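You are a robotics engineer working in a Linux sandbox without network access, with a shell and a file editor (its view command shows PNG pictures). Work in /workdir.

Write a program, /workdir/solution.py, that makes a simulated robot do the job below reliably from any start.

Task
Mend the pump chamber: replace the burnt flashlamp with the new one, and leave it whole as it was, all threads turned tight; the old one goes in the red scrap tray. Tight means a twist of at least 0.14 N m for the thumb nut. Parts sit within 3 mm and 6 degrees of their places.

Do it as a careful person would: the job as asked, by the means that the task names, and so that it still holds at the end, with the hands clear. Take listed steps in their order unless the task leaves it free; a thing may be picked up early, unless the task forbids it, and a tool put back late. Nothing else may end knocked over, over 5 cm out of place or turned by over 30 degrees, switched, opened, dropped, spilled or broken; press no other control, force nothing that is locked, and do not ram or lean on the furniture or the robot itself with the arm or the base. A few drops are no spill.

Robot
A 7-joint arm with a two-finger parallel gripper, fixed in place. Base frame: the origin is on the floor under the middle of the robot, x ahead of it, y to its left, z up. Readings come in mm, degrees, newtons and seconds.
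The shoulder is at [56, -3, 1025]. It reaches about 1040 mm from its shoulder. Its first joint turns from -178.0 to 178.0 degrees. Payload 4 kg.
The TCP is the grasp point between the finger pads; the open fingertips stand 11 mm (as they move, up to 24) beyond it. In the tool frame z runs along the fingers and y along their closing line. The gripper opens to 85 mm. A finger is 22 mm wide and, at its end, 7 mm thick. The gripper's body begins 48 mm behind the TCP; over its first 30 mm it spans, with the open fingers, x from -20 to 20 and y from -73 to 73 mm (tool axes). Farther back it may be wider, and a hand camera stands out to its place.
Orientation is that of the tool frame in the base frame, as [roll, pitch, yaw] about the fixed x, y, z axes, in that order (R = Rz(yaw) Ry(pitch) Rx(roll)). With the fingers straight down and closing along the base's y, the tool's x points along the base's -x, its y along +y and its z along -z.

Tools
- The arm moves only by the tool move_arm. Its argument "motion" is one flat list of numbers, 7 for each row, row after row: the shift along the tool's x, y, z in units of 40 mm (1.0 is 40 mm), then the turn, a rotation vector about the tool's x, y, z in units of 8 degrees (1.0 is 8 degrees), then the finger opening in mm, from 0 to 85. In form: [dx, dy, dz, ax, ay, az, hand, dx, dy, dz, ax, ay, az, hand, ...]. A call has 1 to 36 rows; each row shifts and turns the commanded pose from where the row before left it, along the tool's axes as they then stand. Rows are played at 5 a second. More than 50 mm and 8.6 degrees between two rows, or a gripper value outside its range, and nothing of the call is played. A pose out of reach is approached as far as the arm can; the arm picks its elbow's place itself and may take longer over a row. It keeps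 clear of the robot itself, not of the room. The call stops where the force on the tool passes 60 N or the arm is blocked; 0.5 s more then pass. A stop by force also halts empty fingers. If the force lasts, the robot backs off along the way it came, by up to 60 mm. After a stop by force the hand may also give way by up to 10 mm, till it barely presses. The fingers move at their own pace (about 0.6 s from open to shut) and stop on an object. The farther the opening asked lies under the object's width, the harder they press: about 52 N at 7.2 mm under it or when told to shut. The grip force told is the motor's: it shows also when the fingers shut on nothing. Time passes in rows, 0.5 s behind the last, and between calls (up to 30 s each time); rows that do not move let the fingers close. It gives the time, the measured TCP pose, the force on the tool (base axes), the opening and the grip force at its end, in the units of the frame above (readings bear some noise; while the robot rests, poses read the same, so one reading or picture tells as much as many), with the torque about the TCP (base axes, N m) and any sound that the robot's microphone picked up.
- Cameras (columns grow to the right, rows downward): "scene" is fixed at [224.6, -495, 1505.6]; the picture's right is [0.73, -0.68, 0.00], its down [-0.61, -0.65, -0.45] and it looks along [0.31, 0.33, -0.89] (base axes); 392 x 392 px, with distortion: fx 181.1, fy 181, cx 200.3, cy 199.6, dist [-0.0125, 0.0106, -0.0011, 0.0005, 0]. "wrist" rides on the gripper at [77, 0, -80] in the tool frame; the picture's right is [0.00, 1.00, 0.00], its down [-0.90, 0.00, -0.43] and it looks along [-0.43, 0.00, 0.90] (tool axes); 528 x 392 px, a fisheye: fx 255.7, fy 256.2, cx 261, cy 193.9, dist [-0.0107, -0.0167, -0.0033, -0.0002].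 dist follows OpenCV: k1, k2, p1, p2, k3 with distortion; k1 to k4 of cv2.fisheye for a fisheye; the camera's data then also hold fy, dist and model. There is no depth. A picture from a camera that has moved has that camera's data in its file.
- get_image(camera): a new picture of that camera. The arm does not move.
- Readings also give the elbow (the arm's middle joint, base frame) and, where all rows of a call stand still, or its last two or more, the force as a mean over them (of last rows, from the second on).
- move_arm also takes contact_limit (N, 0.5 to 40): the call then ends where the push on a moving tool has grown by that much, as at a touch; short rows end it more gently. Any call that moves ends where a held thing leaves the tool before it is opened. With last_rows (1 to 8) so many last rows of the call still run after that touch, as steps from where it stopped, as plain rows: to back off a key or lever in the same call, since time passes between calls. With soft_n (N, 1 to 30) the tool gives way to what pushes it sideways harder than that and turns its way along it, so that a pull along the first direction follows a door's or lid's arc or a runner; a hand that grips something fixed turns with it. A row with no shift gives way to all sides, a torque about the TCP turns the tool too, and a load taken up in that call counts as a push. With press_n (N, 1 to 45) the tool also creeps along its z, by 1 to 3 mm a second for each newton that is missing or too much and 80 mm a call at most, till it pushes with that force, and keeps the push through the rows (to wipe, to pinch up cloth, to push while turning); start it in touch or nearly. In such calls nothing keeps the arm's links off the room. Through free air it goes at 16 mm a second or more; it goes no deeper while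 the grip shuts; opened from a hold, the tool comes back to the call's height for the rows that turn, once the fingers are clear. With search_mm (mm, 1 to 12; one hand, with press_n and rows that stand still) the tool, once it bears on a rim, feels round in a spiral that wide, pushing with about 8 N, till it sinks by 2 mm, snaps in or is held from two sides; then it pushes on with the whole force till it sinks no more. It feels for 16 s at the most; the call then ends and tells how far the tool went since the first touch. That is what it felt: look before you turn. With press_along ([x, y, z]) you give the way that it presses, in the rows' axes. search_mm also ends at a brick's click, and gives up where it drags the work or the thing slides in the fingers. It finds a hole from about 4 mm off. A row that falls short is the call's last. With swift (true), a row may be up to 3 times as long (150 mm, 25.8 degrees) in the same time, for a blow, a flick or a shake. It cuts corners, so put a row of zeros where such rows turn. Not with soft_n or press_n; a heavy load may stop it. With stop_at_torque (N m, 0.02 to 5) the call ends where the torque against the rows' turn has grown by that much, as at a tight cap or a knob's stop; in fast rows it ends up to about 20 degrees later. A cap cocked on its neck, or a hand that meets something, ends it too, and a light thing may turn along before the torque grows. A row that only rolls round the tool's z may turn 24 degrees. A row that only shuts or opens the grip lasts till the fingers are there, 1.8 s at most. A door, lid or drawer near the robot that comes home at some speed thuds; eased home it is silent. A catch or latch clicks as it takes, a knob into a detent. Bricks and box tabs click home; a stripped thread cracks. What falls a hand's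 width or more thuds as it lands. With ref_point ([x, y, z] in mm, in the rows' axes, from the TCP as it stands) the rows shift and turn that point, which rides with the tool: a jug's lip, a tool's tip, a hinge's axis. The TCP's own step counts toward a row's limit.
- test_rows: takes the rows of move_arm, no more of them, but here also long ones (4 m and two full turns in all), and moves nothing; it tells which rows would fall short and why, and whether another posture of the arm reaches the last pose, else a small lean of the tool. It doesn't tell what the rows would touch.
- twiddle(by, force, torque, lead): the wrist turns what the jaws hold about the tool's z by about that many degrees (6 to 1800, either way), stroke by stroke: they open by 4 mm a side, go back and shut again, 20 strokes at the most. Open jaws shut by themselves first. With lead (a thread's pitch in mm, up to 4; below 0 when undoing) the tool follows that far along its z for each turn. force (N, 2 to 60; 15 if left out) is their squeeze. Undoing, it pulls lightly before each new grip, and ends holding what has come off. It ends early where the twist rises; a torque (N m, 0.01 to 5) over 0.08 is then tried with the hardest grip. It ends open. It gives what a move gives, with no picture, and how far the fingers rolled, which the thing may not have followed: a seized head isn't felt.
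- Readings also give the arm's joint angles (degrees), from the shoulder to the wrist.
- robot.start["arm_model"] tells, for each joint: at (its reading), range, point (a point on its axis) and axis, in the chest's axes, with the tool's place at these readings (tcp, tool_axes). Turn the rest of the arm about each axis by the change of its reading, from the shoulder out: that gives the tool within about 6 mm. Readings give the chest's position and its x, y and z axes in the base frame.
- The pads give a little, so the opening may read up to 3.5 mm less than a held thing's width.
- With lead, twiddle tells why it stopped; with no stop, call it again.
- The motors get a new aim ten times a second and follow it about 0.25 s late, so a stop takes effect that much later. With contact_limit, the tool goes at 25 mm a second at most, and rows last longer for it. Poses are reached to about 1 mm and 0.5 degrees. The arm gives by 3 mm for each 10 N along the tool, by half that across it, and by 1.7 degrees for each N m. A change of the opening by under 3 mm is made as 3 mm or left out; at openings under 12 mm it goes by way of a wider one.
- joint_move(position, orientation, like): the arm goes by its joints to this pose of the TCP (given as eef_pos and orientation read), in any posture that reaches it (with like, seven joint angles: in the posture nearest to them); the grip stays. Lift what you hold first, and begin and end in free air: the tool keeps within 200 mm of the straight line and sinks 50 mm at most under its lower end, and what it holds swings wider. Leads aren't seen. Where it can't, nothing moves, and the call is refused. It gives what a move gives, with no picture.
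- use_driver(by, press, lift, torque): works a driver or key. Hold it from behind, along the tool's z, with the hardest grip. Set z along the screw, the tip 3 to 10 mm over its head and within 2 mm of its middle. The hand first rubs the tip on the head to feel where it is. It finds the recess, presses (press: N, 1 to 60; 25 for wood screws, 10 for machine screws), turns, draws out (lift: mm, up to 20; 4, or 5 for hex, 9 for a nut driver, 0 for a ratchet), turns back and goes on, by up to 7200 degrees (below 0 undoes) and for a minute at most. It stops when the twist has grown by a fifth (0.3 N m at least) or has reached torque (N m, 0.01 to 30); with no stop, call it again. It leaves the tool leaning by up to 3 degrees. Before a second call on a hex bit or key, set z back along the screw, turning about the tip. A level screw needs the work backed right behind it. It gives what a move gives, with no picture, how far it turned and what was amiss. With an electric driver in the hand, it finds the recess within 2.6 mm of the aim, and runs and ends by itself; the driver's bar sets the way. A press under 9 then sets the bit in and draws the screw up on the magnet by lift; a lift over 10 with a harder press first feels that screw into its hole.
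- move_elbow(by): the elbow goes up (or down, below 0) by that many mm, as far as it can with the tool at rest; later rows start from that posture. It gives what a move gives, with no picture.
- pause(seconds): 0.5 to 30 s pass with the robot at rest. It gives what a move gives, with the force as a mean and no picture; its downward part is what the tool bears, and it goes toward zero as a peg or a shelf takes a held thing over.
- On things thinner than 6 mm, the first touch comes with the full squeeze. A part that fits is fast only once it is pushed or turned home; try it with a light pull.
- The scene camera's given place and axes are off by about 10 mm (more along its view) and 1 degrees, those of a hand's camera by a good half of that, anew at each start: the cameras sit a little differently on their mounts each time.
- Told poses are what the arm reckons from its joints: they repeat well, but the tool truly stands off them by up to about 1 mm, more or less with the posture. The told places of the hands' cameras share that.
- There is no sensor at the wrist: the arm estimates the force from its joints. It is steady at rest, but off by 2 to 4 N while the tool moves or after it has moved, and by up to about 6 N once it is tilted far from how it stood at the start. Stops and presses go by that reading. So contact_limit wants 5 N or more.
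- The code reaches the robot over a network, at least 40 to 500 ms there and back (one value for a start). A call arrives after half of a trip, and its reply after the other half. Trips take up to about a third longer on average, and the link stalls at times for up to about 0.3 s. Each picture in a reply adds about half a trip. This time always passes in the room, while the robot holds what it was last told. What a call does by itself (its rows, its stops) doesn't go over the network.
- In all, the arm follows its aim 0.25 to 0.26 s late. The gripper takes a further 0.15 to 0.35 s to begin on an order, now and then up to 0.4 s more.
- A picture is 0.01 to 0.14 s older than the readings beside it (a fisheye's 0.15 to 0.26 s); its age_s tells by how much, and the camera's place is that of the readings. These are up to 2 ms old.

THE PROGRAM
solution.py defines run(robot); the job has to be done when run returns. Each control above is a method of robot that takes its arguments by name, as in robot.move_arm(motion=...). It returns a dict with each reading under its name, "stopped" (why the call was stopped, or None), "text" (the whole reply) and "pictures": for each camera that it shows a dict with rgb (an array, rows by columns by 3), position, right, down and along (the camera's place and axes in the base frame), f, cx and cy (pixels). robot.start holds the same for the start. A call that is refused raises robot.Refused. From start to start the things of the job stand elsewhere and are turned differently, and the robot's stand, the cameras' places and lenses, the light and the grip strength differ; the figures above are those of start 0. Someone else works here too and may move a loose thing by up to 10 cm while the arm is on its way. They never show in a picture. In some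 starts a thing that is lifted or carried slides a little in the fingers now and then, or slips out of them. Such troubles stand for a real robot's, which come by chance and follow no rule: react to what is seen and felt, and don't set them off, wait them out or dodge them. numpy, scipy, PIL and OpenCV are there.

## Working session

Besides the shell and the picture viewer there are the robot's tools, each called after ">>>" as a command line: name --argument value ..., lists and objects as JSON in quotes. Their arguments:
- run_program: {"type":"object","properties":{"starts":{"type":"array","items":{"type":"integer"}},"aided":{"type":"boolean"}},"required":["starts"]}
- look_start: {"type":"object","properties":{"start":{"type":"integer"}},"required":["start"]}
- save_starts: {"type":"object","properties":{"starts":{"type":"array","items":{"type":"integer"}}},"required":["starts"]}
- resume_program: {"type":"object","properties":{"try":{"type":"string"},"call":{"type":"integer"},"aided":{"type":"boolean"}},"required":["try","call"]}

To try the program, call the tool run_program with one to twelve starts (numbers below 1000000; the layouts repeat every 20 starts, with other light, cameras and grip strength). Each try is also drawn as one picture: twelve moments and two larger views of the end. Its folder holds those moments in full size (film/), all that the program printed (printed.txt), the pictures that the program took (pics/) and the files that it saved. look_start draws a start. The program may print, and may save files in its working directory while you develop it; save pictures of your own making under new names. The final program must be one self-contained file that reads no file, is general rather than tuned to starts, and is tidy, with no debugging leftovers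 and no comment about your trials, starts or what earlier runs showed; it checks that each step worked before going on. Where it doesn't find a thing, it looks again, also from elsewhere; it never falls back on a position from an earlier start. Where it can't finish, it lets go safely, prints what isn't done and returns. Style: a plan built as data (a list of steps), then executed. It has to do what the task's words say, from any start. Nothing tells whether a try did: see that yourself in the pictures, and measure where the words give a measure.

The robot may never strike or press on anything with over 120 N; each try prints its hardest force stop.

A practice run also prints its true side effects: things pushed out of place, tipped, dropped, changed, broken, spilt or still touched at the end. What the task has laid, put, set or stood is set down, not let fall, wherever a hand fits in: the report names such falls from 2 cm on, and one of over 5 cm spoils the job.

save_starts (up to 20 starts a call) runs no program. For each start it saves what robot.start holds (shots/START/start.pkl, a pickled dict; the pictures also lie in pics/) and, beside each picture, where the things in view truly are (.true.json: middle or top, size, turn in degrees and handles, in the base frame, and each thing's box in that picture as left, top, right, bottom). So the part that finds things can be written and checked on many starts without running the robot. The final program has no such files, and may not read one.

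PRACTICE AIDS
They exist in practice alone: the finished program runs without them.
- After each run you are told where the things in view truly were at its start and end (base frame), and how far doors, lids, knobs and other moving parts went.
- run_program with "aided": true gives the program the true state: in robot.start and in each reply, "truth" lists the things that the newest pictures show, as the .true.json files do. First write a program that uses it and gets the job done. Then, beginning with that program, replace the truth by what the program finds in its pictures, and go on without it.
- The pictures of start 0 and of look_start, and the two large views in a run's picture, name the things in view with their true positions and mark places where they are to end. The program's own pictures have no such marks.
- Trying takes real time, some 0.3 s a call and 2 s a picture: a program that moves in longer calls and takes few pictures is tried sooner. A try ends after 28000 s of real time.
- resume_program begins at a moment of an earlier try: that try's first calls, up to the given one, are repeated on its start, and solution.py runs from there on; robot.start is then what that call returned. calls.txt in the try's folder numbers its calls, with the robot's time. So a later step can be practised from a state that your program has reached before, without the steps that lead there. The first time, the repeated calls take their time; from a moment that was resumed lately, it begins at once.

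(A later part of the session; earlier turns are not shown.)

```bash
cd /workdir && awk '/STEP take_off-rightclip/{f=1} f' runs/016_start77/log.txt | grep -v "^  fit .*identify\|^  fit .*weigh\|^  pic" | cut -c1-210 | head -90
```

```text
=== STEP take_off-rightclip
    travel.cross_to.go.follow 585.4 [574.7 -78.2 1037.5] [179.7 0.3 -90.1] F [0 0 -2] w 44.0 0.1  
    approach.travel.cross_to.follow 587.2 [660.5 -75.6 1039.9] [179.8 -0.2 -89.6] F [1 1 -0] w 44.0 0.1  
  fit fetch.approach.confirm.fit share 0.96 step [0.5 -0.0 0.1 0.0 0.0 -0.3] at [660.0 -74.8 955.0] yaw 89.7 
    fetch.approach.go.follow 588.6 [659.8 -73.8 1005.2] [-179.7 0.0 -90.6] F [-2 1 2] w 44.0 0.1  
  fit fetch.approach.confirm.fit share 0.96 step [-0.5 0.1 0.2 0.0 0.0 0.3] at [659.9 -75.2 955.2] yaw 90.0 
    fetch.approach.go.follow 591.1 [660.0 -74.8 975.8] [-179.8 0.0 -90.1] F [-1 1 3] w 44.0 0.1  
  fit fetch.approach.confirm.fit share 0.99 step [-0.1 -0.3 0.2 0.0 0.0 -0.3] at [660.1 -75.3 955.4] yaw 89.7 
    take_off.fetch.pick_up.set_fingers 592.7 [660.0 -75.0 975.4] [179.9 -0.1 -89.8] F [-2 -0 2] w 32.0 39.7  
  fit take_off.fetch.pick_up.fit share 0.97 step [-0.2 -0.2 -0.0 -0.0 -0.0 -0.0] at [660.1 -75.6 955.4] yaw 90.2 
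    fetch.pick_up.go.follow 594.9 [660.4 -75.6 1005.9] [-180.0 -0.1 -89.8] F [-2 2 -1] w 32.0 39.6  ['heard: pop']
    set_aside.set_down.cross_to.follow 597.0 [617.2 3.4 1004.0] [-179.9 -0.2 -89.8] F [1 0 -0] w 20.0 0.0 stopped in row 7: the held thing left the tool; the commanded pose is now the measured one 
!!! TROUBLE take_off-rightclip it slipped out of the fingers
    travel.cross_to.go.follow 598.1 [617.2 2.7 1037.6] [-180.0 -0.1 -89.8] F [1 2 0] w 20.0 0.1  
    look_from.travel.cross_to.follow 600.1 [592.6 -21.0 1064.3] [-179.7 0.1 -134.6] F [-1 -1 -2] w 20.0 0.1  
    views_round.look_from.travel.set_fingers 601.9 [592.7 -21.3 1064.1] [-179.7 0.1 -134.6] F [-1 -1 -2] w 85.2 0.0  
        truth ('reflector hood', (570.0, -8.0, 921.0), -89.0, 0)
        truth ('contact clip', (604.0, -12.0, 917.0), -162.0, 90)
    look_from.travel.cross_to.follow 605.5 [641.8 -21.9 1064.3] [180.0 0.3 -44.9] F [0 0 0] w 85.2 0.2  
    look_from.travel.cross_to.follow 609.1 [642.3 27.8 1063.3] [179.9 0.2 45.6] F [2 2 -1] w 85.2 0.1  
    look_from.travel.cross_to.follow 612.7 [592.3 27.3 1064.4] [179.9 0.2 135.2] F [1 -1 2] w 85.2 0.1  
    approach.travel.cross_to.follow 639.6 [605.1 -12.7 1038.1] [-179.9 0.2 17.2] F [1 1 1] w 85.2 0.1  
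    fetch.approach.travel.set_fingers 641.0 [605.1 -12.7 1037.9] [-179.9 0.2 17.3] F [1 1 2] w 44.4 0.1  
    approach.travel.go.follow 642.1 [604.1 -11.7 1022.2] [-179.9 0.2 17.8] F [0 1 2] w 44.4 0.1  
  fit fetch.approach.confirm.fit share 0.90 step [-0.4 -0.0 -0.1 0.0 0.2 -0.0] at [604.3 -12.5 917.9] yaw 17.4 
    fetch.approach.go.follow 643.5 [604.4 -12.6 987.5] [-179.9 -0.3 17.3] F [-1 2 -0] w 44.4 0.1  
  fit fetch.approach.confirm.fit share 0.61 step [-0.5 -0.0 -0.2 -0.0 -0.2 0.0] at [603.8 -12.9 917.9] yaw 17.6 
    fetch.approach.go.follow 646.1 [604.5 -13.0 963.3] [-179.8 -0.5 17.3] F [2 0 2] w 44.4 0.2 stopped in row 8: the force on the tool changed by as much as was asked; the commanded pos 
  fit fetch.approach.confirm.fit share 0.81 step [0.2 -0.1 0.1 0.0 0.9 -0.0] at [604.0 -12.7 918.0] yaw 16.7 
    fetch.approach.go.follow 648.3 [603.9 -12.9 1009.0] [-179.9 0.0 17.8] F [2 -0 1] w 44.4 0.0  
    travel.cross_to.go.follow 649.4 [604.1 -12.4 1038.5] [-179.9 -0.1 17.8] F [1 1 2] w 44.4 0.0  
    look_from.travel.cross_to.follow 654.3 [578.7 -36.9 1036.7] [-179.8 -0.1 -136.8] F [1 2 1] w 44.4 0.1  
    views_round.look_from.travel.set_fingers 656.3 [578.7 -37.0 1036.6] [-179.8 -0.1 -136.7] F [1 2 1] w 85.2 0.1  
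    look_from.travel.cross_to.follow 660.0 [628.5 -38.1 1037.7] [179.9 0.0 -46.1] F [1 -1 -0] w 85.2 0.1  
    look_from.travel.cross_to.follow 663.6 [628.7 11.1 1037.4] [-179.9 -0.1 43.7] F [2 -1 1] w 85.2 0.1  
    look_from.travel.cross_to.follow 667.2 [579.9 13.0 1037.5] [179.8 0.2 133.7] F [-1 1 3] w 85.2 0.1  
    approach.travel.cross_to.follow 697.3 [604.6 -12.2 1037.7] [179.8 0.0 -73.3] F [-2 1 -0] w 85.2 0.1  
    fetch.approach.travel.set_fingers 698.8 [604.7 -12.2 1037.6] [179.8 0.0 -73.2] F [-2 1 -0] w 34.4 0.0  
    approach.travel.go.follow 699.9 [604.8 -12.3 1023.6] [-180.0 0.1 -72.9] F [1 1 1] w 34.4 0.1  
  fit fetch.approach.confirm.fit share 0.61 step [0.4 -0.0 0.3 -0.0 0.1 -0.0] at [604.7 -11.9 918.2] yaw 17.0 
    fetch.approach.go.follow 701.5 [604.3 -12.2 988.0] [-180.0 0.1 -72.9] F [-2 0 -0] w 34.4 0.1  
  fit fetch.approach.confirm.fit share 0.96 step [-0.3 -0.0 -0.7 0.0 -0.8 0.0] at [604.7 -12.7 918.2] yaw 17.8 
    fetch.approach.go.follow 704.0 [604.9 -11.8 964.5] [-179.8 0.0 -72.6] F [0 -0 3] w 34.8 0.6 stopped in row 8: the force on the tool changed by as much as was asked; the commanded pos 
  fit fetch.approach.confirm.fit share 0.91 step [0.1 -0.1 0.2 0.0 -0.1 0.0] at [604.7 -12.5 918.3] yaw 17.9 
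    fetch.approach.go.follow 706.3 [604.4 -12.1 1010.2] [-179.7 0.0 -72.6] F [1 1 -0] w 34.4 0.1  
    travel.cross_to.go.follow 707.4 [604.5 -12.7 1038.0] [179.9 0.0 -72.6] F [1 -1 2] w 34.4 0.1  
    look_from.travel.cross_to.follow 709.9 [579.3 -35.9 1037.0] [-179.6 0.1 -136.2] F [-1 1 -0] w 34.4 0.0  
    views_round.look_from.travel.set_fingers 711.4 [579.5 -36.2 1036.6] [-179.7 0.0 -136.2] F [1 1 0] w 85.2 0.0  
    look_from.travel.cross_to.follow 715.0 [629.0 -38.3 1037.8] [179.8 0.2 -46.3] F [1 1 3] w 85.2 0.1  
    look_from.travel.cross_to.follow 718.6 [629.9 12.0 1038.2] [179.9 -0.3 43.8] F [1 0 -1] w 85.2 0.1  
    look_from.travel.cross_to.follow 722.2 [580.2 13.6 1037.1] [179.9 0.2 133.5] F [1 0 -0] w 85.2 0.1  
    approach.travel.cross_to.follow 752.2 [604.8 -13.2 1037.6] [-179.7 -0.2 107.6] F [1 2 1] w 85.2 0.0  
    fetch.approach.travel.set_fingers 753.7 [604.7 -13.0 1038.0] [-179.7 -0.2 107.6] F [1 2 2] w 34.4 0.0  
    approach.travel.go.follow 754.8 [604.3 -12.8 1023.2] [179.8 -0.1 107.1] F [1 0 -0] w 34.4 0.2  
  fit fetch.approach.confirm.fit share 0.79 step [0.0 -0.1 0.2 -0.0 0.4 -0.0] at [604.5 -12.1 918.3] yaw 17.0 
    fetch.approach.go.follow 756.2 [604.0 -11.5 987.7] [-179.7 -0.1 107.1] F [0 2 -0] w 34.4 0.1  
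  fit fetch.approach.confirm.fit share 0.76 step [0.0 -0.1 -0.5 -0.0 0.0 -0.0] at [604.6 -12.5 918.3] yaw 17.0 
    fetch.approach.go.follow 758.6 [604.6 -11.9 964.5] [-180.0 0.1 107.1] F [0 0 4] w 34.4 0.1 stopped in row 7: the force on the tool changed by as much as was asked; the commanded pos 
        truth ('reflector hood', (571.0, -8.0, 921.0), -89.0, 0)
  fit fetch.approach.confirm.fit share 0.76 step [-0.2 -0.1 0.2 0.0 -0.1 0.0] at [604.4 -12.4 918.5] yaw 17.1 
    fetch.approach.go.follow 760.9 [604.6 -11.5 1010.5] [179.9 0.2 107.1] F [0 2 -1] w 34.4 0.1  
    travel.cross_to.go.follow 762.0 [604.3 -12.3 1037.4] [179.9 0.2 107.2] F [-1 2 0] w 34.4 0.0  
    look_from.travel.cross_to.follow 769.1 [579.6 -36.3 1037.9] [-179.9 0.0 -136.2] F [2 1 2] w 34.4 0.1  
    views_round.look_from.travel.set_fingers 770.8 [579.6 -36.4 1037.8] [-179.9 0.0 -136.2] F [2 1 2] w 85.2 0.0  
    look_from.travel.cross_to.follow 774.5 [628.8 -37.9 1037.4] [179.8 -0.1 -46.5] F [0 1 0] w 85.2 0.1  
    look_from.travel.cross_to.follow 778.1 [629.3 11.5 1037.7] [-180.0 -0.1 44.0] F [1 1 0] w 85.2 0.0  
    look_from.travel.cross_to.follow 781.7 [579.6 12.7 1038.4] [-179.9 0.0 133.5] F [-1 2 1] w 85.2 0.0  
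    approach.travel.cross_to.follow 815.7 [604.7 -11.3 1036.4] [180.0 0.3 -72.9] F [0 2 -2] w 85.2 0.0  
    fetch.approach.travel.set_fingers 817.4 [604.7 -11.4 1036.8] [180.0 0.3 -72.8] F [0 2 -1] w 33.5 0.1  
    approach.travel.go.follow 818.5 [604.2 -12.3 1023.2] [180.0 0.3 -72.8] F [-0 0 -1] w 33.5 0.0  
  fit fetch.approach.confirm.fit share 0.63 step [0.4 -0.0 -0.1 -0.0 0.6 -0.0] at [604.8 -12.2 917.9] yaw 16.6 
    fetch.approach.go.follow 820.1 [604.8 -12.8 987.8] [-180.0 -0.2 -73.8] F [-0 2 3] w 33.5 0.0  
  fit fetch.approach.confirm.fit share 0.92 step [-0.1 -0.0 0.2 0.0 -1.0 0.0] at [604.7 -12.0 917.9] yaw 17.6 
    fetch.approach.go.follow 822.9 [604.9 -11.4 964.3] [179.9 -0.2 -72.7] F [-2 2 1] w 34.0 0.1 stopped in row 9: the force on the tool changed by as much as was asked; the commanded pos 
  fit fetch.approach.confirm.fit share 0.87 step [0.0 -0.0 -0.3 0.0 -0.3 0.0] at [604.8 -12.3 917.9] yaw 17.9 
    fetch.approach.go.follow 825.1 [604.9 -12.1 1009.9] [-179.9 -0.2 -72.8] F [-1 1 1] w 33.5 0.0  
    travel.cross_to.go.follow 826.2 [604.6 -12.0 1038.4] [-179.9 -0.2 -72.7] F [-3 2 0] w 33.5 0.0  
    look_from.travel.cross_to.follow 828.8 [579.7 -36.8 1037.1] [179.8 0.0 -136.2] F [1 2 2] w 33.5 0.0  
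    views_round.look_from.travel.set_fingers 830.3 [579.8 -36.6 1037.2] [179.8 0.0 -136.2] F [2 2 2] w 85.2 0.0  
    look_from.travel.cross_to.follow 833.9 [629.1 -37.8 1037.3] [-179.9 0.0 -46.3] F [-0 0 2] w 85.2 0.0  
    look_from.travel.cross_to.follow 837.5 [630.0 12.5 1037.2] [179.8 0.1 44.0] F [2 1 0] w 85.2 0.1  
    look_from.travel.cross_to.follow 841.1 [580.5 13.1 1037.7] [-180.0 0.0 133.5] F [0 1 0] w 85.2 0.0  
    approach.travel.cross_to.follow 872.4 [604.8 -12.1 1037.6] [-179.9 0.0 17.6] F [-3 2 1] w 85.2 0.1  
    fetch.approach.travel.set_fingers 873.7 [604.7 -12.2 1037.9] [-179.9 -0.1 17.7] F [-3 2 1] w 43.6 0.0  
    approach.travel.go.follow 874.8 [604.0 -12.2 1021.9] [-179.9 -0.1 17.7] F [0 1 1] w 43.6 0.1  
  fit fetch.approach.confirm.fit share 0.93 step [0.1 0.0 -0.2 -0.0 0.7 -0.0] at [604.5 -12.3 918.1] yaw 17.0 
    fetch.approach.go.follow 876.2 [604.7 -12.7 987.6] [179.8 0.3 17.1] F [-1 1 1] w 43.6 0.1  
  fit fetch.approach.confirm.fit share 0.74 step [-0.3 -0.0 -0.0 0.0 -0.1 0.0] at [604.3 -12.5 918.1] yaw 17.1 
    fetch.approach.go.follow 878.9 [604.8 -13.0 963.3] [179.9 0.2 17.1] F [-1 1 3] w 43.6 0.1 stopped in row 8: the force on the tool changed by as much as was asked; the commanded pos 
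  fit fetch.approach.confirm.fit share 0.68 step [-0.4 0.1 -0.2 0.0 -0.2 0.0] at [604.0 -12.7 918.0] yaw 17.3 
```

```bash
cd /workdir && awk '/STEP put_on-rightclip/{f=1} f' runs/016_start79/log.txt | grep -v "^  fit .*identify\|^  fit .*weigh\|^  pic\|views_round" | cut -c1-230 | head -120
```

```text
=== STEP put_on-rightclip
    travel.cross_to.go.follow 688.6 [559.6 38.5 1036.9] [179.8 -0.1 -89.7] F [1 1 0] w 28.1 0.0  
    approach.travel.cross_to.follow 690.3 [473.8 131.1 1036.9] [179.9 0.0 -90.2] F [1 2 0] w 28.1 0.2  
    fetch.approach.travel.set_fingers 691.7 [474.1 130.7 1036.9] [179.8 0.0 -90.2] F [1 2 0] w 44.1 0.0  
    approach.travel.go.follow 693.1 [474.2 130.4 999.9] [-179.8 0.3 -90.2] F [2 0 0] w 44.1 0.1  
  fit fetch.approach.confirm.fit share 0.92 step [0.0 0.1 0.1 0.0 0.0 -0.0] at [474.1 130.6 915.0] yaw 89.8 
    fetch.approach.go.follow 694.5 [474.1 130.6 965.4] [179.8 0.0 -90.2] F [0 1 0] w 44.1 0.0  
  fit fetch.approach.confirm.fit share 0.89 step [0.2 0.2 0.2 -0.0 -0.0 0.1] at [473.9 130.7 915.2] yaw 89.9 
    fetch.approach.go.follow 697.0 [474.5 130.6 936.0] [179.8 0.0 -90.2] F [0 1 0] w 44.1 0.0  
  fit fetch.approach.confirm.fit share 0.98 step [-0.3 -0.0 0.2 0.0 0.0 -0.0] at [473.9 130.4 915.3] yaw 89.9 
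    put_on.fetch.pick_up.set_fingers 698.8 [474.3 130.6 935.8] [-179.9 -0.4 -90.2] F [0 1 1] w 31.9 40.9  
        truth ('contact clip', (474.0, 131.0, 915.0), -90.0, 0)
  fit put_on.fetch.pick_up.fit share 0.93 step [0.4 0.7 0.0 0.0 -0.0 -0.0] at [473.7 130.8 915.4] yaw 89.8 
    fetch.pick_up.go.follow 700.5 [474.2 130.6 946.3] [-179.9 -0.4 -90.2] F [0 1 -1] w 31.9 40.9  
    insert.cross_to.go.follow 702.1 [474.0 130.6 982.5] [-179.8 -0.4 -90.2] F [1 1 -1] w 31.9 40.3  
    put_on.insert.cross_to.follow 703.5 [497.9 88.6 991.7] [180.0 0.0 -90.1] F [-0 -0 -0] w 20.1 0.0 stopped in row 4: the held thing left the tool; the commanded pose is now the measured one 
!!! TROUBLE put_on-rightclip it slipped out of the fingers
    travel.cross_to.go.follow 704.8 [497.9 88.7 1036.8] [-179.9 -0.1 -90.1] F [1 1 -0] w 20.1 0.0  
    look_from.travel.cross_to.follow 706.8 [477.6 59.8 1051.0] [180.0 0.0 -123.5] F [1 0 -0] w 20.1 0.0  
        truth ('reflector hood', (480.0, 35.0, 921.0), -95.0, 0)
        truth ('contact clip', (505.0, 104.0, 915.0), -115.0, 0)
    look_from.travel.cross_to.follow 712.6 [526.6 69.1 1051.0] [-179.9 0.2 -33.7] F [1 1 1] w 85.1 0.0  
    look_from.travel.cross_to.follow 716.3 [516.9 118.1 1051.7] [179.9 0.0 56.5] F [0 1 0] w 85.1 0.1  
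    look_from.travel.cross_to.follow 720.0 [467.6 108.5 1051.3] [180.0 0.1 146.6] F [0 1 0] w 85.1 0.1  
    approach.travel.cross_to.follow 747.9 [473.2 37.4 1037.9] [-179.9 -45.2 65.2] F [1 3 -0] w 85.1 0.0  
    fetch.approach.travel.set_fingers 749.4 [473.3 37.3 1037.9] [-179.9 -45.2 65.3] F [1 3 -0] w 48.3 0.1  
    approach.travel.go.follow 750.8 [473.4 37.5 988.0] [-179.9 -44.7 64.9] F [2 1 -1] w 48.3 0.1  
  fit fetch.approach.confirm.fit share 0.97 step [0.7 0.6 0.1 0.0 0.0 0.3] at [503.8 105.2 914.9] yaw 65.6 
    fetch.approach.go.follow 752.5 [482.5 60.7 963.4] [179.8 -45.2 65.8] F [-0 2 -1] w 48.3 0.0  
  fit fetch.approach.confirm.fit share 0.97 step [-0.1 -0.8 0.1 0.0 0.0 0.1] at [504.4 104.8 915.0] yaw 65.6 
    fetch.approach.go.follow 755.4 [493.5 80.9 941.5] [-179.9 -44.7 65.6] F [-1 2 -0] w 48.3 0.0 stopped in row 9: the force on the tool changed by as much as was asked; the commanded pos 
        truth ('reflector hood', (483.0, 36.0, 921.0), -99.0, 0)
  fit fetch.approach.confirm.fit share 0.62 step [0.0 0.0 0.1 0.0 0.0 -0.3] at [504.4 104.8 915.1] yaw 65.3 
    fetch.approach.go.follow 757.7 [480.6 50.7 974.1] [-179.9 -44.7 65.6] F [2 0 -1] w 48.3 0.1  
    travel.cross_to.go.follow 759.1 [480.0 51.0 1037.5] [-179.9 -44.7 65.6] F [1 0 -1] w 48.3 0.0  
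    look_from.travel.cross_to.follow 766.0 [486.0 74.5 1037.7] [-179.9 0.1 -122.0] F [1 1 0] w 48.3 0.1  
    look_from.travel.cross_to.follow 770.9 [534.6 86.9 1036.3] [-179.8 0.3 -31.4] F [0 1 0] w 85.1 0.0  
    look_from.travel.cross_to.follow 774.7 [522.9 134.5 1036.8] [179.6 0.0 57.9] F [1 1 1] w 85.1 0.1  
    look_from.travel.cross_to.follow 778.5 [474.8 123.4 1036.9] [180.0 -0.1 148.3] F [-0 1 -0] w 85.1 0.0  
    approach.travel.cross_to.follow 806.0 [473.1 36.5 1037.8] [-179.9 -45.1 65.6] F [1 2 1] w 85.1 0.1  
    fetch.approach.travel.set_fingers 807.4 [473.2 36.6 1037.8] [-179.9 -45.1 65.7] F [1 2 0] w 48.3 0.0  
    approach.travel.go.follow 808.7 [473.2 37.7 988.8] [-179.8 -45.0 65.1] F [1 2 0] w 48.3 0.0  
  fit fetch.approach.confirm.fit share 0.91 step [0.7 0.1 0.1 0.0 0.0 0.2] at [504.2 104.8 914.9] yaw 65.7 
    fetch.approach.go.follow 810.4 [484.2 60.3 963.3] [-179.8 -45.0 65.6] F [1 -0 -0] w 48.3 0.1  
  fit fetch.approach.confirm.fit share 0.91 step [-0.4 -0.3 0.1 0.0 0.0 -0.3] at [504.2 104.4 915.0] yaw 65.4 
    fetch.approach.go.follow 813.5 [493.4 80.4 941.5] [179.7 -44.8 65.7] F [-1 2 0] w 48.3 0.1 stopped in row 10: the force on the tool changed by as much as was asked; the commanded po 
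        truth ('reflector hood', (484.0, 36.0, 921.0), -100.0, 0)
  fit fetch.approach.confirm.fit share 0.65 step [0.3 -0.0 0.1 0.0 0.0 0.1] at [504.4 104.6 915.1] yaw 65.5 
    fetch.approach.go.follow 815.8 [480.0 51.1 973.4] [179.7 -44.8 65.7] F [1 2 -1] w 48.3 0.0  
    travel.cross_to.go.follow 817.1 [479.7 51.5 1037.9] [179.7 -44.8 65.7] F [1 1 -2] w 48.3 0.0  
    look_from.travel.cross_to.follow 823.3 [486.5 73.9 1037.1] [180.0 0.0 -122.0] F [1 1 0] w 48.3 0.0  
    look_from.travel.cross_to.follow 828.5 [534.0 86.7 1037.3] [-179.9 0.0 -31.6] F [-1 0 -0] w 85.1 0.1  
    look_from.travel.cross_to.follow 832.2 [522.7 134.4 1037.3] [179.9 0.1 58.2] F [0 0 -1] w 85.1 0.0  
    look_from.travel.cross_to.follow 836.1 [474.4 122.7 1037.2] [179.7 -0.2 148.4] F [1 2 -0] w 85.1 0.0  
    approach.travel.cross_to.follow 866.1 [473.6 37.4 1038.5] [179.9 -44.7 65.4] F [0 2 0] w 85.1 0.0  
    fetch.approach.travel.set_fingers 867.5 [473.6 37.3 1038.5] [-180.0 -44.7 65.3] F [1 2 0] w 48.3 0.0  
    approach.travel.go.follow 868.8 [473.8 38.4 992.1] [179.7 -45.1 65.5] F [2 1 -0] w 48.3 0.1  
  fit fetch.approach.confirm.fit share 0.91 step [-0.6 -0.1 -0.0 0.0 0.0 0.3] at [504.2 104.1 918.8] yaw 65.7 
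    fetch.approach.go.follow 870.4 [483.7 59.8 967.7] [180.0 -44.7 65.9] F [-0 1 -1] w 48.3 0.1  
  fit fetch.approach.confirm.fit share 0.99 step [-0.2 -0.2 -0.1 0.0 0.0 -0.1] at [504.3 103.9 918.6] yaw 65.6 
    fetch.approach.go.follow 873.6 [494.3 82.4 942.9] [179.9 -45.4 65.5] F [-1 2 0] w 48.3 0.0 stopped in row 10: the force on the tool changed by as much as was asked; the commanded po 
  fit fetch.approach.confirm.fit share 0.69 step [0.5 -0.0 -0.2 0.0 0.0 -0.6] at [504.5 104.3 918.5] yaw 65.0 
    fetch.approach.go.follow 875.9 [481.6 52.1 975.6] [179.8 -45.4 65.5] F [1 2 -1] w 48.3 0.0  
    travel.cross_to.go.follow 877.3 [481.6 52.5 1037.1] [179.9 -45.4 65.5] F [2 1 -1] w 48.3 0.0  
    look_from.travel.cross_to.follow 883.3 [487.1 74.2 1037.4] [179.9 -0.2 -121.8] F [0 2 1] w 48.3 0.1  
    look_from.travel.cross_to.follow 888.3 [533.5 85.9 1037.3] [-179.7 0.1 -31.8] F [-1 -0 0] w 85.1 0.0  
    look_from.travel.cross_to.follow 892.0 [523.1 134.7 1036.2] [180.0 0.3 58.3] F [1 0 1] w 85.1 0.0  
    look_from.travel.cross_to.follow 895.7 [474.7 122.3 1036.9] [179.9 0.0 148.4] F [0 0 -1] w 85.1 0.0  
    approach.travel.cross_to.follow 925.2 [472.3 37.5 1038.9] [179.6 -44.9 65.1] F [1 2 -0] w 85.1 0.0  
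    fetch.approach.travel.set_fingers 926.6 [472.3 37.6 1038.9] [179.6 -44.8 65.2] F [1 2 -0] w 48.3 0.1  
    approach.travel.go.follow 927.9 [473.6 37.4 988.3] [-179.8 -45.2 65.3] F [1 3 -1] w 48.3 0.0  
  fit fetch.approach.confirm.fit share 0.92 step [0.9 -0.1 0.2 0.0 0.0 0.4] at [504.6 105.5 915.0] yaw 65.6 
    fetch.approach.go.follow 929.6 [484.5 61.5 963.4] [-179.8 -45.2 65.3] F [-0 2 -1] w 48.3 0.0  
  fit fetch.approach.confirm.fit share 0.97 step [-0.4 -0.2 0.3 0.0 0.0 0.1] at [504.7 105.0 915.2] yaw 65.7 
    fetch.approach.go.follow 932.4 [494.2 81.0 942.8] [179.7 -45.0 65.8] F [-0 2 1] w 48.3 0.0 stopped in row 8: the force on the tool changed by as much as was asked; the commanded pos 
  fit fetch.approach.confirm.fit share 0.55 step [0.1 -0.4 0.1 0.0 0.0 -0.3] at [505.1 104.9 915.3] yaw 65.4 
    fetch.approach.go.follow 934.8 [480.3 51.7 974.5] [179.8 -44.9 65.7] F [0 1 -1] w 48.3 0.0  
    travel.cross_to.go.follow 936.2 [480.6 51.9 1038.4] [179.8 -44.9 65.7] F [2 1 -1] w 48.3 0.0  
    look_from.travel.cross_to.follow 942.3 [487.0 75.3 1036.5] [179.8 -0.2 -121.7] F [0 0 -1] w 48.3 0.2  
    look_from.travel.cross_to.follow 947.3 [535.2 86.1 1037.3] [180.0 0.1 -31.7] F [0 0 0] w 85.1 0.0  
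    look_from.travel.cross_to.follow 951.0 [523.0 134.9 1037.0] [179.7 0.0 58.4] F [1 1 0] w 85.1 0.0  
    look_from.travel.cross_to.follow 954.9 [475.8 122.8 1037.1] [179.7 0.0 148.2] F [1 1 1] w 85.1 0.0  
    approach.travel.cross_to.follow 982.8 [473.8 37.1 1038.4] [-179.9 -44.9 65.8] F [0 2 -1] w 85.1 0.1  
    fetch.approach.travel.set_fingers 984.4 [473.8 37.3 1038.4] [-179.9 -44.8 65.8] F [0 2 -1] w 48.3 0.0  
    approach.travel.go.follow 985.7 [474.4 38.3 987.7] [-179.8 -44.9 65.8] F [1 0 -1] w 48.3 0.1  
  fit fetch.approach.confirm.fit share 0.91 step [1.0 -0.2 0.2 0.0 0.0 -0.0] at [504.8 105.5 914.9] yaw 65.9 
    fetch.approach.go.follow 987.3 [485.0 60.8 964.3] [-179.9 -45.2 66.2] F [1 0 0] w 48.3 0.0  
  fit fetch.approach.confirm.fit share 0.97 step [-0.5 -0.2 0.3 0.0 0.0 0.0] at [504.8 105.0 915.2] yaw 65.9 
    fetch.approach.go.follow 990.3 [494.4 80.5 942.5] [179.3 -45.0 66.2] F [0 2 2] w 48.3 0.1 stopped in row 10: the force on the tool changed by as much as was asked; the commanded po 
  fit fetch.approach.confirm.fit share 0.51 step [0.4 -0.0 0.1 0.0 0.0 -0.4] at [505.0 105.3 915.3] yaw 65.5 
    fetch.approach.go.follow 992.6 [480.3 50.1 974.8] [179.3 -44.9 66.1] F [2 2 0] w 48.3 0.1  
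    travel.cross_to.go.follow 994.0 [480.3 50.6 1037.8] [179.4 -44.9 66.1] F [2 1 -1] w 48.3 0.0  
    look_from.travel.cross_to.follow 1000.1 [487.1 74.9 1037.0] [179.9 -0.3 -121.8] F [1 0 -1] w 48.3 0.1  
    look_from.travel.cross_to.follow 1005.3 [535.3 87.0 1036.5] [179.9 0.4 -31.8] F [0 1 0] w 85.1 0.0  
    look_from.travel.cross_to.follow 1009.0 [523.3 135.2 1036.9] [179.8 0.2 58.3] F [1 -0 -1] w 85.1 0.0  
    look_from.travel.cross_to.follow 1012.7 [474.3 124.0 1037.0] [179.6 0.0 148.5] F [1 0 -1] w 85.1 0.1  
    approach.travel.cross_to.follow 1042.6 [473.0 37.1 1038.1] [-179.8 -44.9 65.0] F [0 1 -1] w 85.1 0.0  
    fetch.approach.travel.set_fingers 1044.1 [473.1 37.2 1038.2] [-179.9 -44.9 65.1] F [0 1 -1] w 48.3 0.0  
    approach.travel.go.follow 1045.6 [473.3 38.2 992.2] [180.0 -44.9 65.5] F [1 2 0] w 48.3 0.1  
  fit fetch.approach.confirm.fit share 0.91 step [-0.8 -0.2 -0.1 0.0 0.0 0.7] at [503.9 103.8 918.7] yaw 66.0 
    fetch.approach.go.follow 1047.1 [484.4 58.9 967.5] [180.0 -45.0 66.0] F [1 2 -1] w 48.3 0.1  
  fit fetch.approach.confirm.fit share 0.97 step [0.4 -0.5 -0.1 0.0 0.0 -0.3] at [504.5 104.0 918.6] yaw 65.7 
    fetch.approach.go.follow 1050.2 [494.0 81.6 942.8] [179.9 -45.0 65.6] F [-0 1 0] w 48.3 0.1 stopped in row 10: the force on the tool changed by as much as was asked; the commanded po 
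  fit fetch.approach.confirm.fit share 0.57 step [0.2 -0.1 -0.1 0.0 0.0 -0.9] at [504.6 104.1 918.5] yaw 64.9 
    fetch.approach.go.follow 1052.5 [480.9 51.9 975.4] [180.0 -45.0 65.6] F [0 2 -2] w 48.3 0.0  
    travel.cross_to.go.follow 1053.9 [480.8 51.9 1037.5] [-180.0 -44.9 65.6] F [2 1 -0] w 48.3 0.1  
    look_from.travel.cross_to.follow 1060.0 [486.7 74.8 1037.7] [179.8 0.4 -121.6] F [1 2 -0] w 48.3 0.0  
    look_from.travel.cross_to.follow 1065.2 [534.6 85.0 1036.4] [179.7 0.1 -32.0] F [1 0 0] w 85.1 0.0  
    look_from.travel.cross_to.follow 1068.8 [522.3 134.5 1036.7] [179.6 0.1 58.2] F [1 -0 -0] w 85.1 0.0  
    look_from.travel.cross_to.follow 1072.5 [474.9 121.7 1036.6] [179.8 -0.1 148.2] F [2 0 0] w 85.1 0.1  
    approach.travel.cross_to.follow 1102.6 [480.3 116.5 1038.4] [-179.9 15.0 154.9] F [0 1 -0] w 85.1 0.1  
    fetch.approach.travel.set_fingers 1104.3 [480.4 116.5 1038.4] [-179.9 15.0 154.9] F [1 1 -0] w 34.6 0.1  
    approach.travel.go.follow 1105.5 [478.5 116.4 1016.8] [-179.9 15.0 154.9] F [1 0 -0] w 34.6 0.0  
  fit fetch.approach.confirm.fit share 0.97 step [0.0 -1.5 0.2 0.0 0.0 1.0] at [505.5 104.2 915.0] yaw 66.0 
    fetch.approach.go.follow 1107.2 [489.3 111.7 982.2] [-179.8 15.0 156.1] F [1 -0 -0] w 34.6 0.1  
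  fit fetch.approach.confirm.fit share 0.96 step [0.3 0.2 0.3 0.0 0.0 -0.0] at [505.5 104.5 915.3] yaw 66.0 
    fetch.approach.go.follow 1109.8 [495.6 109.3 960.3] [179.8 14.9 156.0] F [1 1 1] w 34.6 0.3 stopped in row 8: the force on the tool changed by as much as was asked; the commanded pos 
        truth ('reflector hood', (484.0, 35.0, 921.0), -100.0, 0)
  fit fetch.approach.confirm.fit share 0.97 step [-0.2 0.5 0.4 0.0 0.0 -0.2] at [505.0 104.5 915.8] yaw 65.8 
    fetch.approach.go.follow 1112.2 [483.3 113.9 1004.4] [179.7 15.0 156.0] F [1 1 -2] w 34.6 0.1  
```

```bash
cd /workdir && awk '/STEP put_on-rightclip/{f=1} f' runs/016_start79/log.txt | grep -v "^  fit .*identify\|^  fit .*weigh\|^  pic\|views_round" | cut -c1-260 | sed -n 121,175p; sed -n '/right clip/p' runs/016_start79/printed.txt | head
```

```text
    travel.cross_to.go.follow 1113.4 [483.4 113.2 1038.7] [179.7 15.0 156.0] F [0 0 -1] w 34.6 0.0  
    look_from.travel.cross_to.follow 1121.3 [487.1 75.4 1036.7] [-180.0 0.0 -121.6] F [0 1 -0] w 34.6 0.1  
    look_from.travel.cross_to.follow 1126.6 [534.6 85.7 1036.6] [179.9 0.0 -31.9] F [2 1 -0] w 85.1 0.0  
    look_from.travel.cross_to.follow 1130.3 [523.3 133.9 1037.6] [-179.9 0.1 58.2] F [2 0 2] w 85.1 0.0  
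    look_from.travel.cross_to.follow 1134.0 [474.7 123.2 1036.2] [179.5 0.0 148.1] F [0 -0 0] w 85.1 0.0  
    approach.travel.cross_to.follow 1168.5 [504.6 104.9 1036.8] [179.5 -0.1 -24.9] F [1 0 -1] w 85.1 0.1  
    fetch.approach.travel.set_fingers 1170.1 [504.6 104.9 1036.9] [179.5 -0.1 -24.9] F [1 0 -1] w 34.6 0.1  
    approach.travel.go.follow 1171.2 [504.6 104.2 1023.8] [-179.8 0.0 -24.4] F [1 0 -0] w 34.6 0.1  
  fit fetch.approach.confirm.fit share 0.65 step [-0.0 -1.3 0.0 0.0 0.0 -0.3] at [505.4 104.2 918.8] yaw 65.0 
    fetch.approach.go.follow 1172.7 [505.3 104.4 988.5] [179.9 0.2 -25.2] F [1 2 0] w 34.6 0.0  
  fit fetch.approach.confirm.fit share 0.82 step [-0.2 -0.0 0.1 0.0 0.0 0.5] at [505.4 103.9 918.9] yaw 65.5 
    fetch.approach.go.follow 1175.5 [504.9 104.5 964.9] [179.8 0.2 -24.8] F [1 1 1] w 34.6 0.1 stopped in row 8: the force on the tool changed by as much as was asked; the commanded pos 
  fit fetch.approach.confirm.fit share 0.68 step [0.0 -0.3 0.1 0.0 0.0 0.2] at [505.7 103.8 919.0] yaw 65.7 
    fetch.approach.go.follow 1177.7 [504.8 104.2 1010.9] [180.0 0.2 -24.8] F [1 1 -1] w 34.6 0.0  
    travel.cross_to.go.follow 1178.9 [504.5 104.3 1036.8] [-180.0 0.0 -24.7] F [1 2 1] w 34.6 0.0  
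    look_from.travel.cross_to.follow 1182.4 [487.8 74.2 1036.6] [-179.6 0.0 -121.8] F [1 0 1] w 34.6 0.0  
    look_from.travel.cross_to.follow 1187.9 [535.1 85.1 1036.9] [179.8 0.0 -31.9] F [0 1 -0] w 85.1 0.0  
    look_from.travel.cross_to.follow 1191.6 [523.8 133.9 1037.2] [179.7 0.1 57.9] F [2 1 -0] w 85.1 0.1  
    look_from.travel.cross_to.follow 1195.3 [476.2 122.3 1037.2] [179.8 -0.2 148.2] F [1 2 -0] w 85.1 0.1  
    approach.travel.cross_to.follow 1228.4 [473.9 37.1 1037.9] [179.9 -45.1 65.5] F [1 2 -2] w 85.1 0.1  
    fetch.approach.travel.set_fingers 1230.2 [474.0 37.2 1037.6] [179.9 -45.1 65.6] F [1 2 -2] w 48.3 0.1  
    approach.travel.go.follow 1231.6 [473.7 38.3 988.9] [-179.7 -44.7 65.3] F [1 2 -0] w 48.3 0.0  
  fit fetch.approach.confirm.fit share 0.94 step [1.0 -0.4 0.2 0.0 0.0 0.5] at [505.0 105.4 914.9] yaw 66.0 
    fetch.approach.go.follow 1233.3 [484.6 60.3 963.1] [179.9 -45.1 66.1] F [1 2 -1] w 48.3 0.0  
  fit fetch.approach.confirm.fit share 0.99 step [-0.1 -0.1 0.3 0.0 0.0 -0.1] at [505.0 105.3 915.2] yaw 65.9 
    fetch.approach.go.follow 1236.2 [493.8 80.0 942.8] [179.7 -45.2 66.1] F [-0 2 1] w 48.3 0.0 stopped in row 9: the force on the tool changed by as much as was asked; the commanded pos 
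  fit fetch.approach.confirm.fit share 0.63 step [-0.3 0.0 0.2 0.0 0.0 -0.3] at [504.8 105.0 915.4] yaw 65.6 
    fetch.approach.go.follow 1238.5 [479.8 50.9 975.2] [179.8 -45.2 66.1] F [2 2 -1] w 48.3 0.1  
!!! TROUBLE put_on-rightclip the fingers do not get round the right clip
    travel.cross_to.go.follow 1239.9 [480.6 50.9 1037.6] [179.8 -45.1 66.1] F [2 1 -2] w 48.3 0.0  
    look_from.travel.cross_to.follow 1246.0 [486.6 74.6 1037.7] [-180.0 -0.1 -121.8] F [2 1 1] w 48.3 0.1  
    look_from.travel.cross_to.follow 1251.2 [534.2 87.0 1035.8] [-180.0 0.3 -32.0] F [1 2 -0] w 85.1 0.1  
    look_from.travel.cross_to.follow 1255.0 [522.8 134.4 1037.3] [179.8 0.1 58.5] F [1 1 -0] w 85.1 0.1  
    look_from.travel.cross_to.follow 1258.6 [475.8 123.5 1037.0] [-179.9 -0.2 148.3] F [1 1 -1] w 85.1 0.1  
    approach.travel.cross_to.follow 1288.1 [473.1 37.0 1037.7] [179.9 -45.2 65.2] F [2 2 -1] w 85.1 0.1  
    fetch.approach.travel.set_fingers 1289.4 [473.1 37.2 1037.8] [179.9 -45.1 65.3] F [2 2 -1] w 48.3 0.1  
    approach.travel.go.follow 1290.8 [473.1 37.8 992.4] [179.9 -45.2 65.2] F [1 2 0] w 48.3 0.1  
  fit fetch.approach.confirm.fit share 0.94 step [-0.7 -0.2 -0.1 0.0 0.0 0.7] at [504.1 103.9 918.7] yaw 66.0 
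    fetch.approach.go.follow 1292.3 [484.4 59.4 967.4] [179.9 -45.2 66.3] F [1 2 -2] w 48.3 0.1  
  fit fetch.approach.confirm.fit share 0.96 step [-0.1 -0.3 -0.1 0.0 0.0 -0.5] at [504.3 103.6 918.6] yaw 65.5 
    fetch.approach.go.follow 1295.4 [494.8 82.3 943.0] [179.7 -44.9 65.6] F [-0 2 -0] w 48.3 0.0 stopped in row 10: the force on the tool changed by as much as was asked; the commanded po 
  fit fetch.approach.confirm.fit share 0.56 step [0.7 0.6 -0.2 0.0 0.0 -0.7] at [504.1 104.5 918.4] yaw 64.8 
    fetch.approach.go.follow 1297.8 [481.0 52.4 975.3] [179.8 -44.8 65.6] F [1 2 -1] w 48.3 0.0  
    travel.cross_to.go.follow 1299.1 [481.1 52.5 1038.3] [179.8 -44.8 65.6] F [2 2 -1] w 48.3 0.0  
    look_from.travel.cross_to.follow 1305.2 [486.3 75.5 1036.8] [179.8 -0.2 -121.8] F [1 0 0] w 48.3 0.0  
    look_from.travel.cross_to.follow 1310.4 [533.5 85.7 1037.1] [179.9 -0.1 -31.5] F [1 0 -1] w 85.1 0.0  
    look_from.travel.cross_to.follow 1314.1 [522.4 133.9 1036.6] [180.0 0.0 58.1] F [1 0 0] w 85.1 0.1  
    look_from.travel.cross_to.follow 1317.8 [474.2 123.2 1037.1] [179.8 0.0 148.1] F [-0 1 0] w 85.1 0.1  
    approach.travel.cross_to.follow 1342.5 [479.6 116.3 1038.7] [-179.9 14.7 155.6] F [2 2 -1] w 85.1 0.1  
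    fetch.approach.travel.set_fingers 1344.2 [479.9 116.3 1039.0] [179.9 14.8 155.5] F [1 1 -1] w 34.6 0.1  
    approach.travel.go.follow 1345.4 [479.2 115.8 1015.5] [-179.8 15.2 155.6] F [2 0 0] w 34.6 0.0  
  fit fetch.approach.confirm.fit share 0.99 step [0.0 -1.8 0.2 0.0 0.0 0.3] at [505.9 104.0 915.0] yaw 65.7 
    fetch.approach.go.follow 1346.9 [489.5 111.6 982.5] [179.8 14.8 155.4] F [2 2 1] w 34.6 0.1  
  fit fetch.approach.confirm.fit share 0.97 step [0.1 0.5 0.4 0.0 0.0 -0.1] at [505.4 104.3 915.3] yaw 65.7 
    fetch.approach.go.follow 1349.6 [496.3 109.0 959.1] [179.9 15.2 155.5] F [1 -1 -1] w 34.6 0.1 stopped in row 8: the force on the tool changed by as much as was asked; the commanded pos 
Stopped, as a place is out of reach. Not done: snap on the right clip; snap on the left clip; put on the hood; put on the cover; screw the left nut tight; screw the right nut tight; see that the burnt lamp is still in the tray; take the hand away
```

```bash
cd /workdir && for s in 66 72; do echo "## $s"; grep -B6 -A42 "slipped out" runs/016_start$s/log.txt | grep -v "^  fit .*identify\|^  fit .*weigh\|^  pic" | cut -c1-200 | head -40; done
```

```text
## 66
  fit fetch.approach.confirm.fit share 0.91 step [0.3 -0.2 -0.0 0.0 0.0 -0.0] at [659.4 -124.2 953.7] yaw 89.9 
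    take_off.fetch.pick_up.set_fingers 607.3 [659.9 -124.5 974.7] [-179.9 0.0 -90.3] F [1 -1 0] w 32.0 40.2  
  fit take_off.fetch.pick_up.fit share 0.91 step [-0.1 0.6 -0.0 -0.0 -0.0 -0.0] at [659.4 -124.3 953.6] yaw 89.7 
    fetch.pick_up.go.follow 609.6 [659.6 -124.4 1005.5] [-179.8 0.0 -90.4] F [-0 0 0] w 20.0 0.0 stopped in row 6: the held thing left the tool; the commanded pose is now the measured one ['heard: pop
!!! TROUBLE take_off-rightclip it slipped out of the fingers
    travel.cross_to.go.follow 610.8 [659.9 -124.4 1036.4] [-179.9 0.0 -90.4] F [-0 -1 1] w 20.0 0.1  
    look_from.travel.cross_to.follow 613.5 [629.8 -143.6 1064.4] [-179.9 -0.1 -146.8] F [0 0 0] w 20.0 0.1  
    views_round.look_from.travel.set_fingers 615.4 [629.8 -143.5 1064.4] [-179.9 -0.1 -146.7] F [0 0 0] w 84.8 0.0  
        truth ('contact clip', (660.0, -125.0, 955.0), -90.0, 0)
    look_from.travel.cross_to.follow 619.3 [670.6 -151.3 1064.9] [180.0 0.1 -56.6] F [1 -1 0] w 84.8 0.0  
    look_from.travel.cross_to.follow 623.1 [681.3 -104.1 1065.0] [180.0 -0.3 33.2] F [-0 0 1] w 84.8 0.1  
    look_from.travel.cross_to.follow 627.0 [639.5 -95.1 1065.2] [179.8 0.0 123.2] F [1 -1 -0] w 84.8 0.1  
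## 72
  fit fetch.approach.confirm.fit share 0.77 step [0.0 0.0 -0.2 0.0 0.0 -0.3] at [660.2 88.7 950.2] yaw 89.8 
    scrap.fetch.pick_up.set_fingers 607.7 [660.6 89.1 971.2] [-179.8 0.0 -90.0] F [-0 -1 2] w 9.6 21.9  
        truth ('burnt flashlamp', (661.0, 90.0, 950.0), -90.0, 0)
  fit scrap.fetch.pick_up.fit share 0.64 step [0.0 -0.3 -0.0 -0.0 -0.0 0.0] at [661.0 88.7 950.2] yaw 90.0 
    fetch.pick_up.go.follow 610.0 [660.6 88.5 999.2] [180.0 0.5 -90.0] F [1 -0 1] w 5.7 0.1 stopped in row 6: the held thing left the tool; the commanded pose is now the measured one 
!!! TROUBLE scrap-burntlamp it slipped out of the fingers
    travel.cross_to.go.follow 611.2 [660.4 88.6 1036.9] [180.0 0.4 -90.1] F [1 1 2] w 5.7 0.1  
    look_from.travel.cross_to.follow 614.7 [602.6 130.4 1088.3] [179.9 -24.9 13.5] F [0 0 1] w 5.7 0.0  
    view_from_above.look_from.travel.set_fingers 616.6 [602.7 130.4 1088.4] [180.0 -24.9 13.5] F [0 0 2] w 84.9 0.1  
        truth ('burnt flashlamp', (661.0, 91.0, 950.0), -90.0, 0)
    look_from.travel.cross_to.follow 618.1 [600.9 28.7 1086.7] [-179.9 -25.1 3.1] F [1 -0 1] w 84.9 0.1  
  fit fetch.search.find_level.fit share 0.82 step [-0.4 0.3 12.9 0.0 0.2 -1.9] at [660.6 89.9 950.2] yaw 90.1 
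  fit fetch.search.find_level.fit share 0.39 step [-0.2 2.0 1.9 0.0 -7.5 1.2] at [596.9 72.3 919.1] yaw 85.2 
  fit fetch.search.find_level.fit share 0.22 step [1.8 -4.7 10.9 0.0 6.6 1.3] at [549.4 118.6 928.2] yaw 97.3 
  fit fetch.search.find_level.fit share 0.25 step [2.9 -1.7 4.3 0.0 13.0 2.7] at [562.5 131.2 971.5] yaw 94.7 
  fit fetch.search.find_level.fit share 0.33 step [1.1 3.6 -2.9 0.0 4.4 3.7] at [667.4 171.8 904.4] yaw 87.7 
  fit fetch.search.find_level.fit share 0.30 step [-3.7 -2.7 2.6 0.0 3.9 -2.0] at [663.7 194.7 919.8] yaw 90.0 
  fit fetch.search.find_level.fit share 0.35 step [-0.1 3.9 -6.4 0.0 3.6 -1.4] at [589.1 143.6 900.9] yaw 98.6 
  fit fetch.search.find_level.fit share 0.29 step [-1.7 3.3 -5.3 -0.0 10.6 1.6] at [527.4 110.9 901.9] yaw 85.6 
    approach.travel.cross_to.follow 624.0 [660.9 89.6 1037.6] [179.9 -0.1 -89.8] F [-1 -1 1] w 84.9 0.1  
    fetch.approach.travel.set_fingers 625.6 [660.9 89.6 1037.8] [179.9 -0.1 -89.7] F [-1 -0 1] w 27.9 0.0  
    approach.travel.go.follow 626.6 [660.5 90.0 1027.6] [179.9 -0.1 -90.2] F [-0 -1 2] w 27.9 0.1  
  fit fetch.approach.confirm.fit share 0.88 step [-0.8 -0.4 -0.1 0.0 0.0 0.0] at [661.0 89.1 950.6] yaw 90.1 
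    fetch.approach.go.follow 628.0 [660.3 89.9 992.3] [-179.7 0.2 -89.8] F [-0 0 2] w 27.9 0.1  
  fit fetch.approach.confirm.fit share 0.83 step [-0.6 0.4 -0.1 0.0 0.0 0.1] at [660.6 88.5 950.5] yaw 90.1 
    fetch.approach.go.follow 629.9 [661.2 87.9 970.2] [179.9 -0.1 -89.9] F [-0 0 3] w 27.9 0.1  
  fit fetch.approach.confirm.fit share 0.89 step [-0.5 -0.3 -0.2 0.0 0.0 -0.2] at [660.8 87.9 950.3] yaw 90.0 
    scrap.fetch.pick_up.set_fingers 631.4 [660.9 87.9 970.1] [179.6 -0.1 -89.9] F [-1 -2 2] w 9.6 21.5  
  fit scrap.fetch.pick_up.fit share 0.63 step [0.6 -0.0 -0.1 0.0 -0.0 -0.0] at [660.8 88.5 950.3] yaw 90.1 
    fetch.pick_up.go.follow 633.4 [661.3 87.9 999.3] [179.6 -0.1 -89.9] F [-0 -0 0] w 9.6 21.3  
    scrap.cross_to.go.follow 634.8 [660.4 88.1 1032.9] [179.6 -0.1 -89.9] F [-0 0 1] w 9.6 22.0  
    scrap.cross_to.follow 639.4 [671.5 -185.3 965.2] [-179.9 0.1 -90.5] F [1 -0 1] w 9.6 21.8  
        truth ('burnt flashlamp', (672.0, -183.0, 945.0), -90.0, 1)
  fit scrap.fit share 0.89 step [-1.2 0.2 1.0 0.0 0.0 -0.1] at [670.9 -186.0 912.8] yaw 89.4 
    scrap.set_down.cross_to.follow 640.9 [671.0 -185.2 959.2] [-179.7 -0.3 -90.5] F [0 0 1] w 9.6 21.8  
        truth ('burnt flashlamp', (671.0, -183.0, 939.0), -90.0, 1)
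  fit scrap.set_down.check_load.fit share 0.85 step [1.4 -0.2 -0.4 0.0 -0.2 0.0] at [671.3 -183.2 939.0] yaw 89.5 
    scrap.set_down.go.follow 642.7 [671.2 -186.6 939.6] [-179.7 -0.3 -90.5] F [1 -1 1] w 9.6 21.5  
    scrap.set_down.lower_onto.sink 644.8 [671.8 -186.9 929.9] [179.9 -0.2 -90.5] F [-0 -0 3] w 9.6 21.9 stopped in row 8: the force on the tool changed by as much as was asked; the commanded pos 
  TOUCH scrap-burntlamp h -1.6 off aim [-0.1 -0.8] off seat -
```

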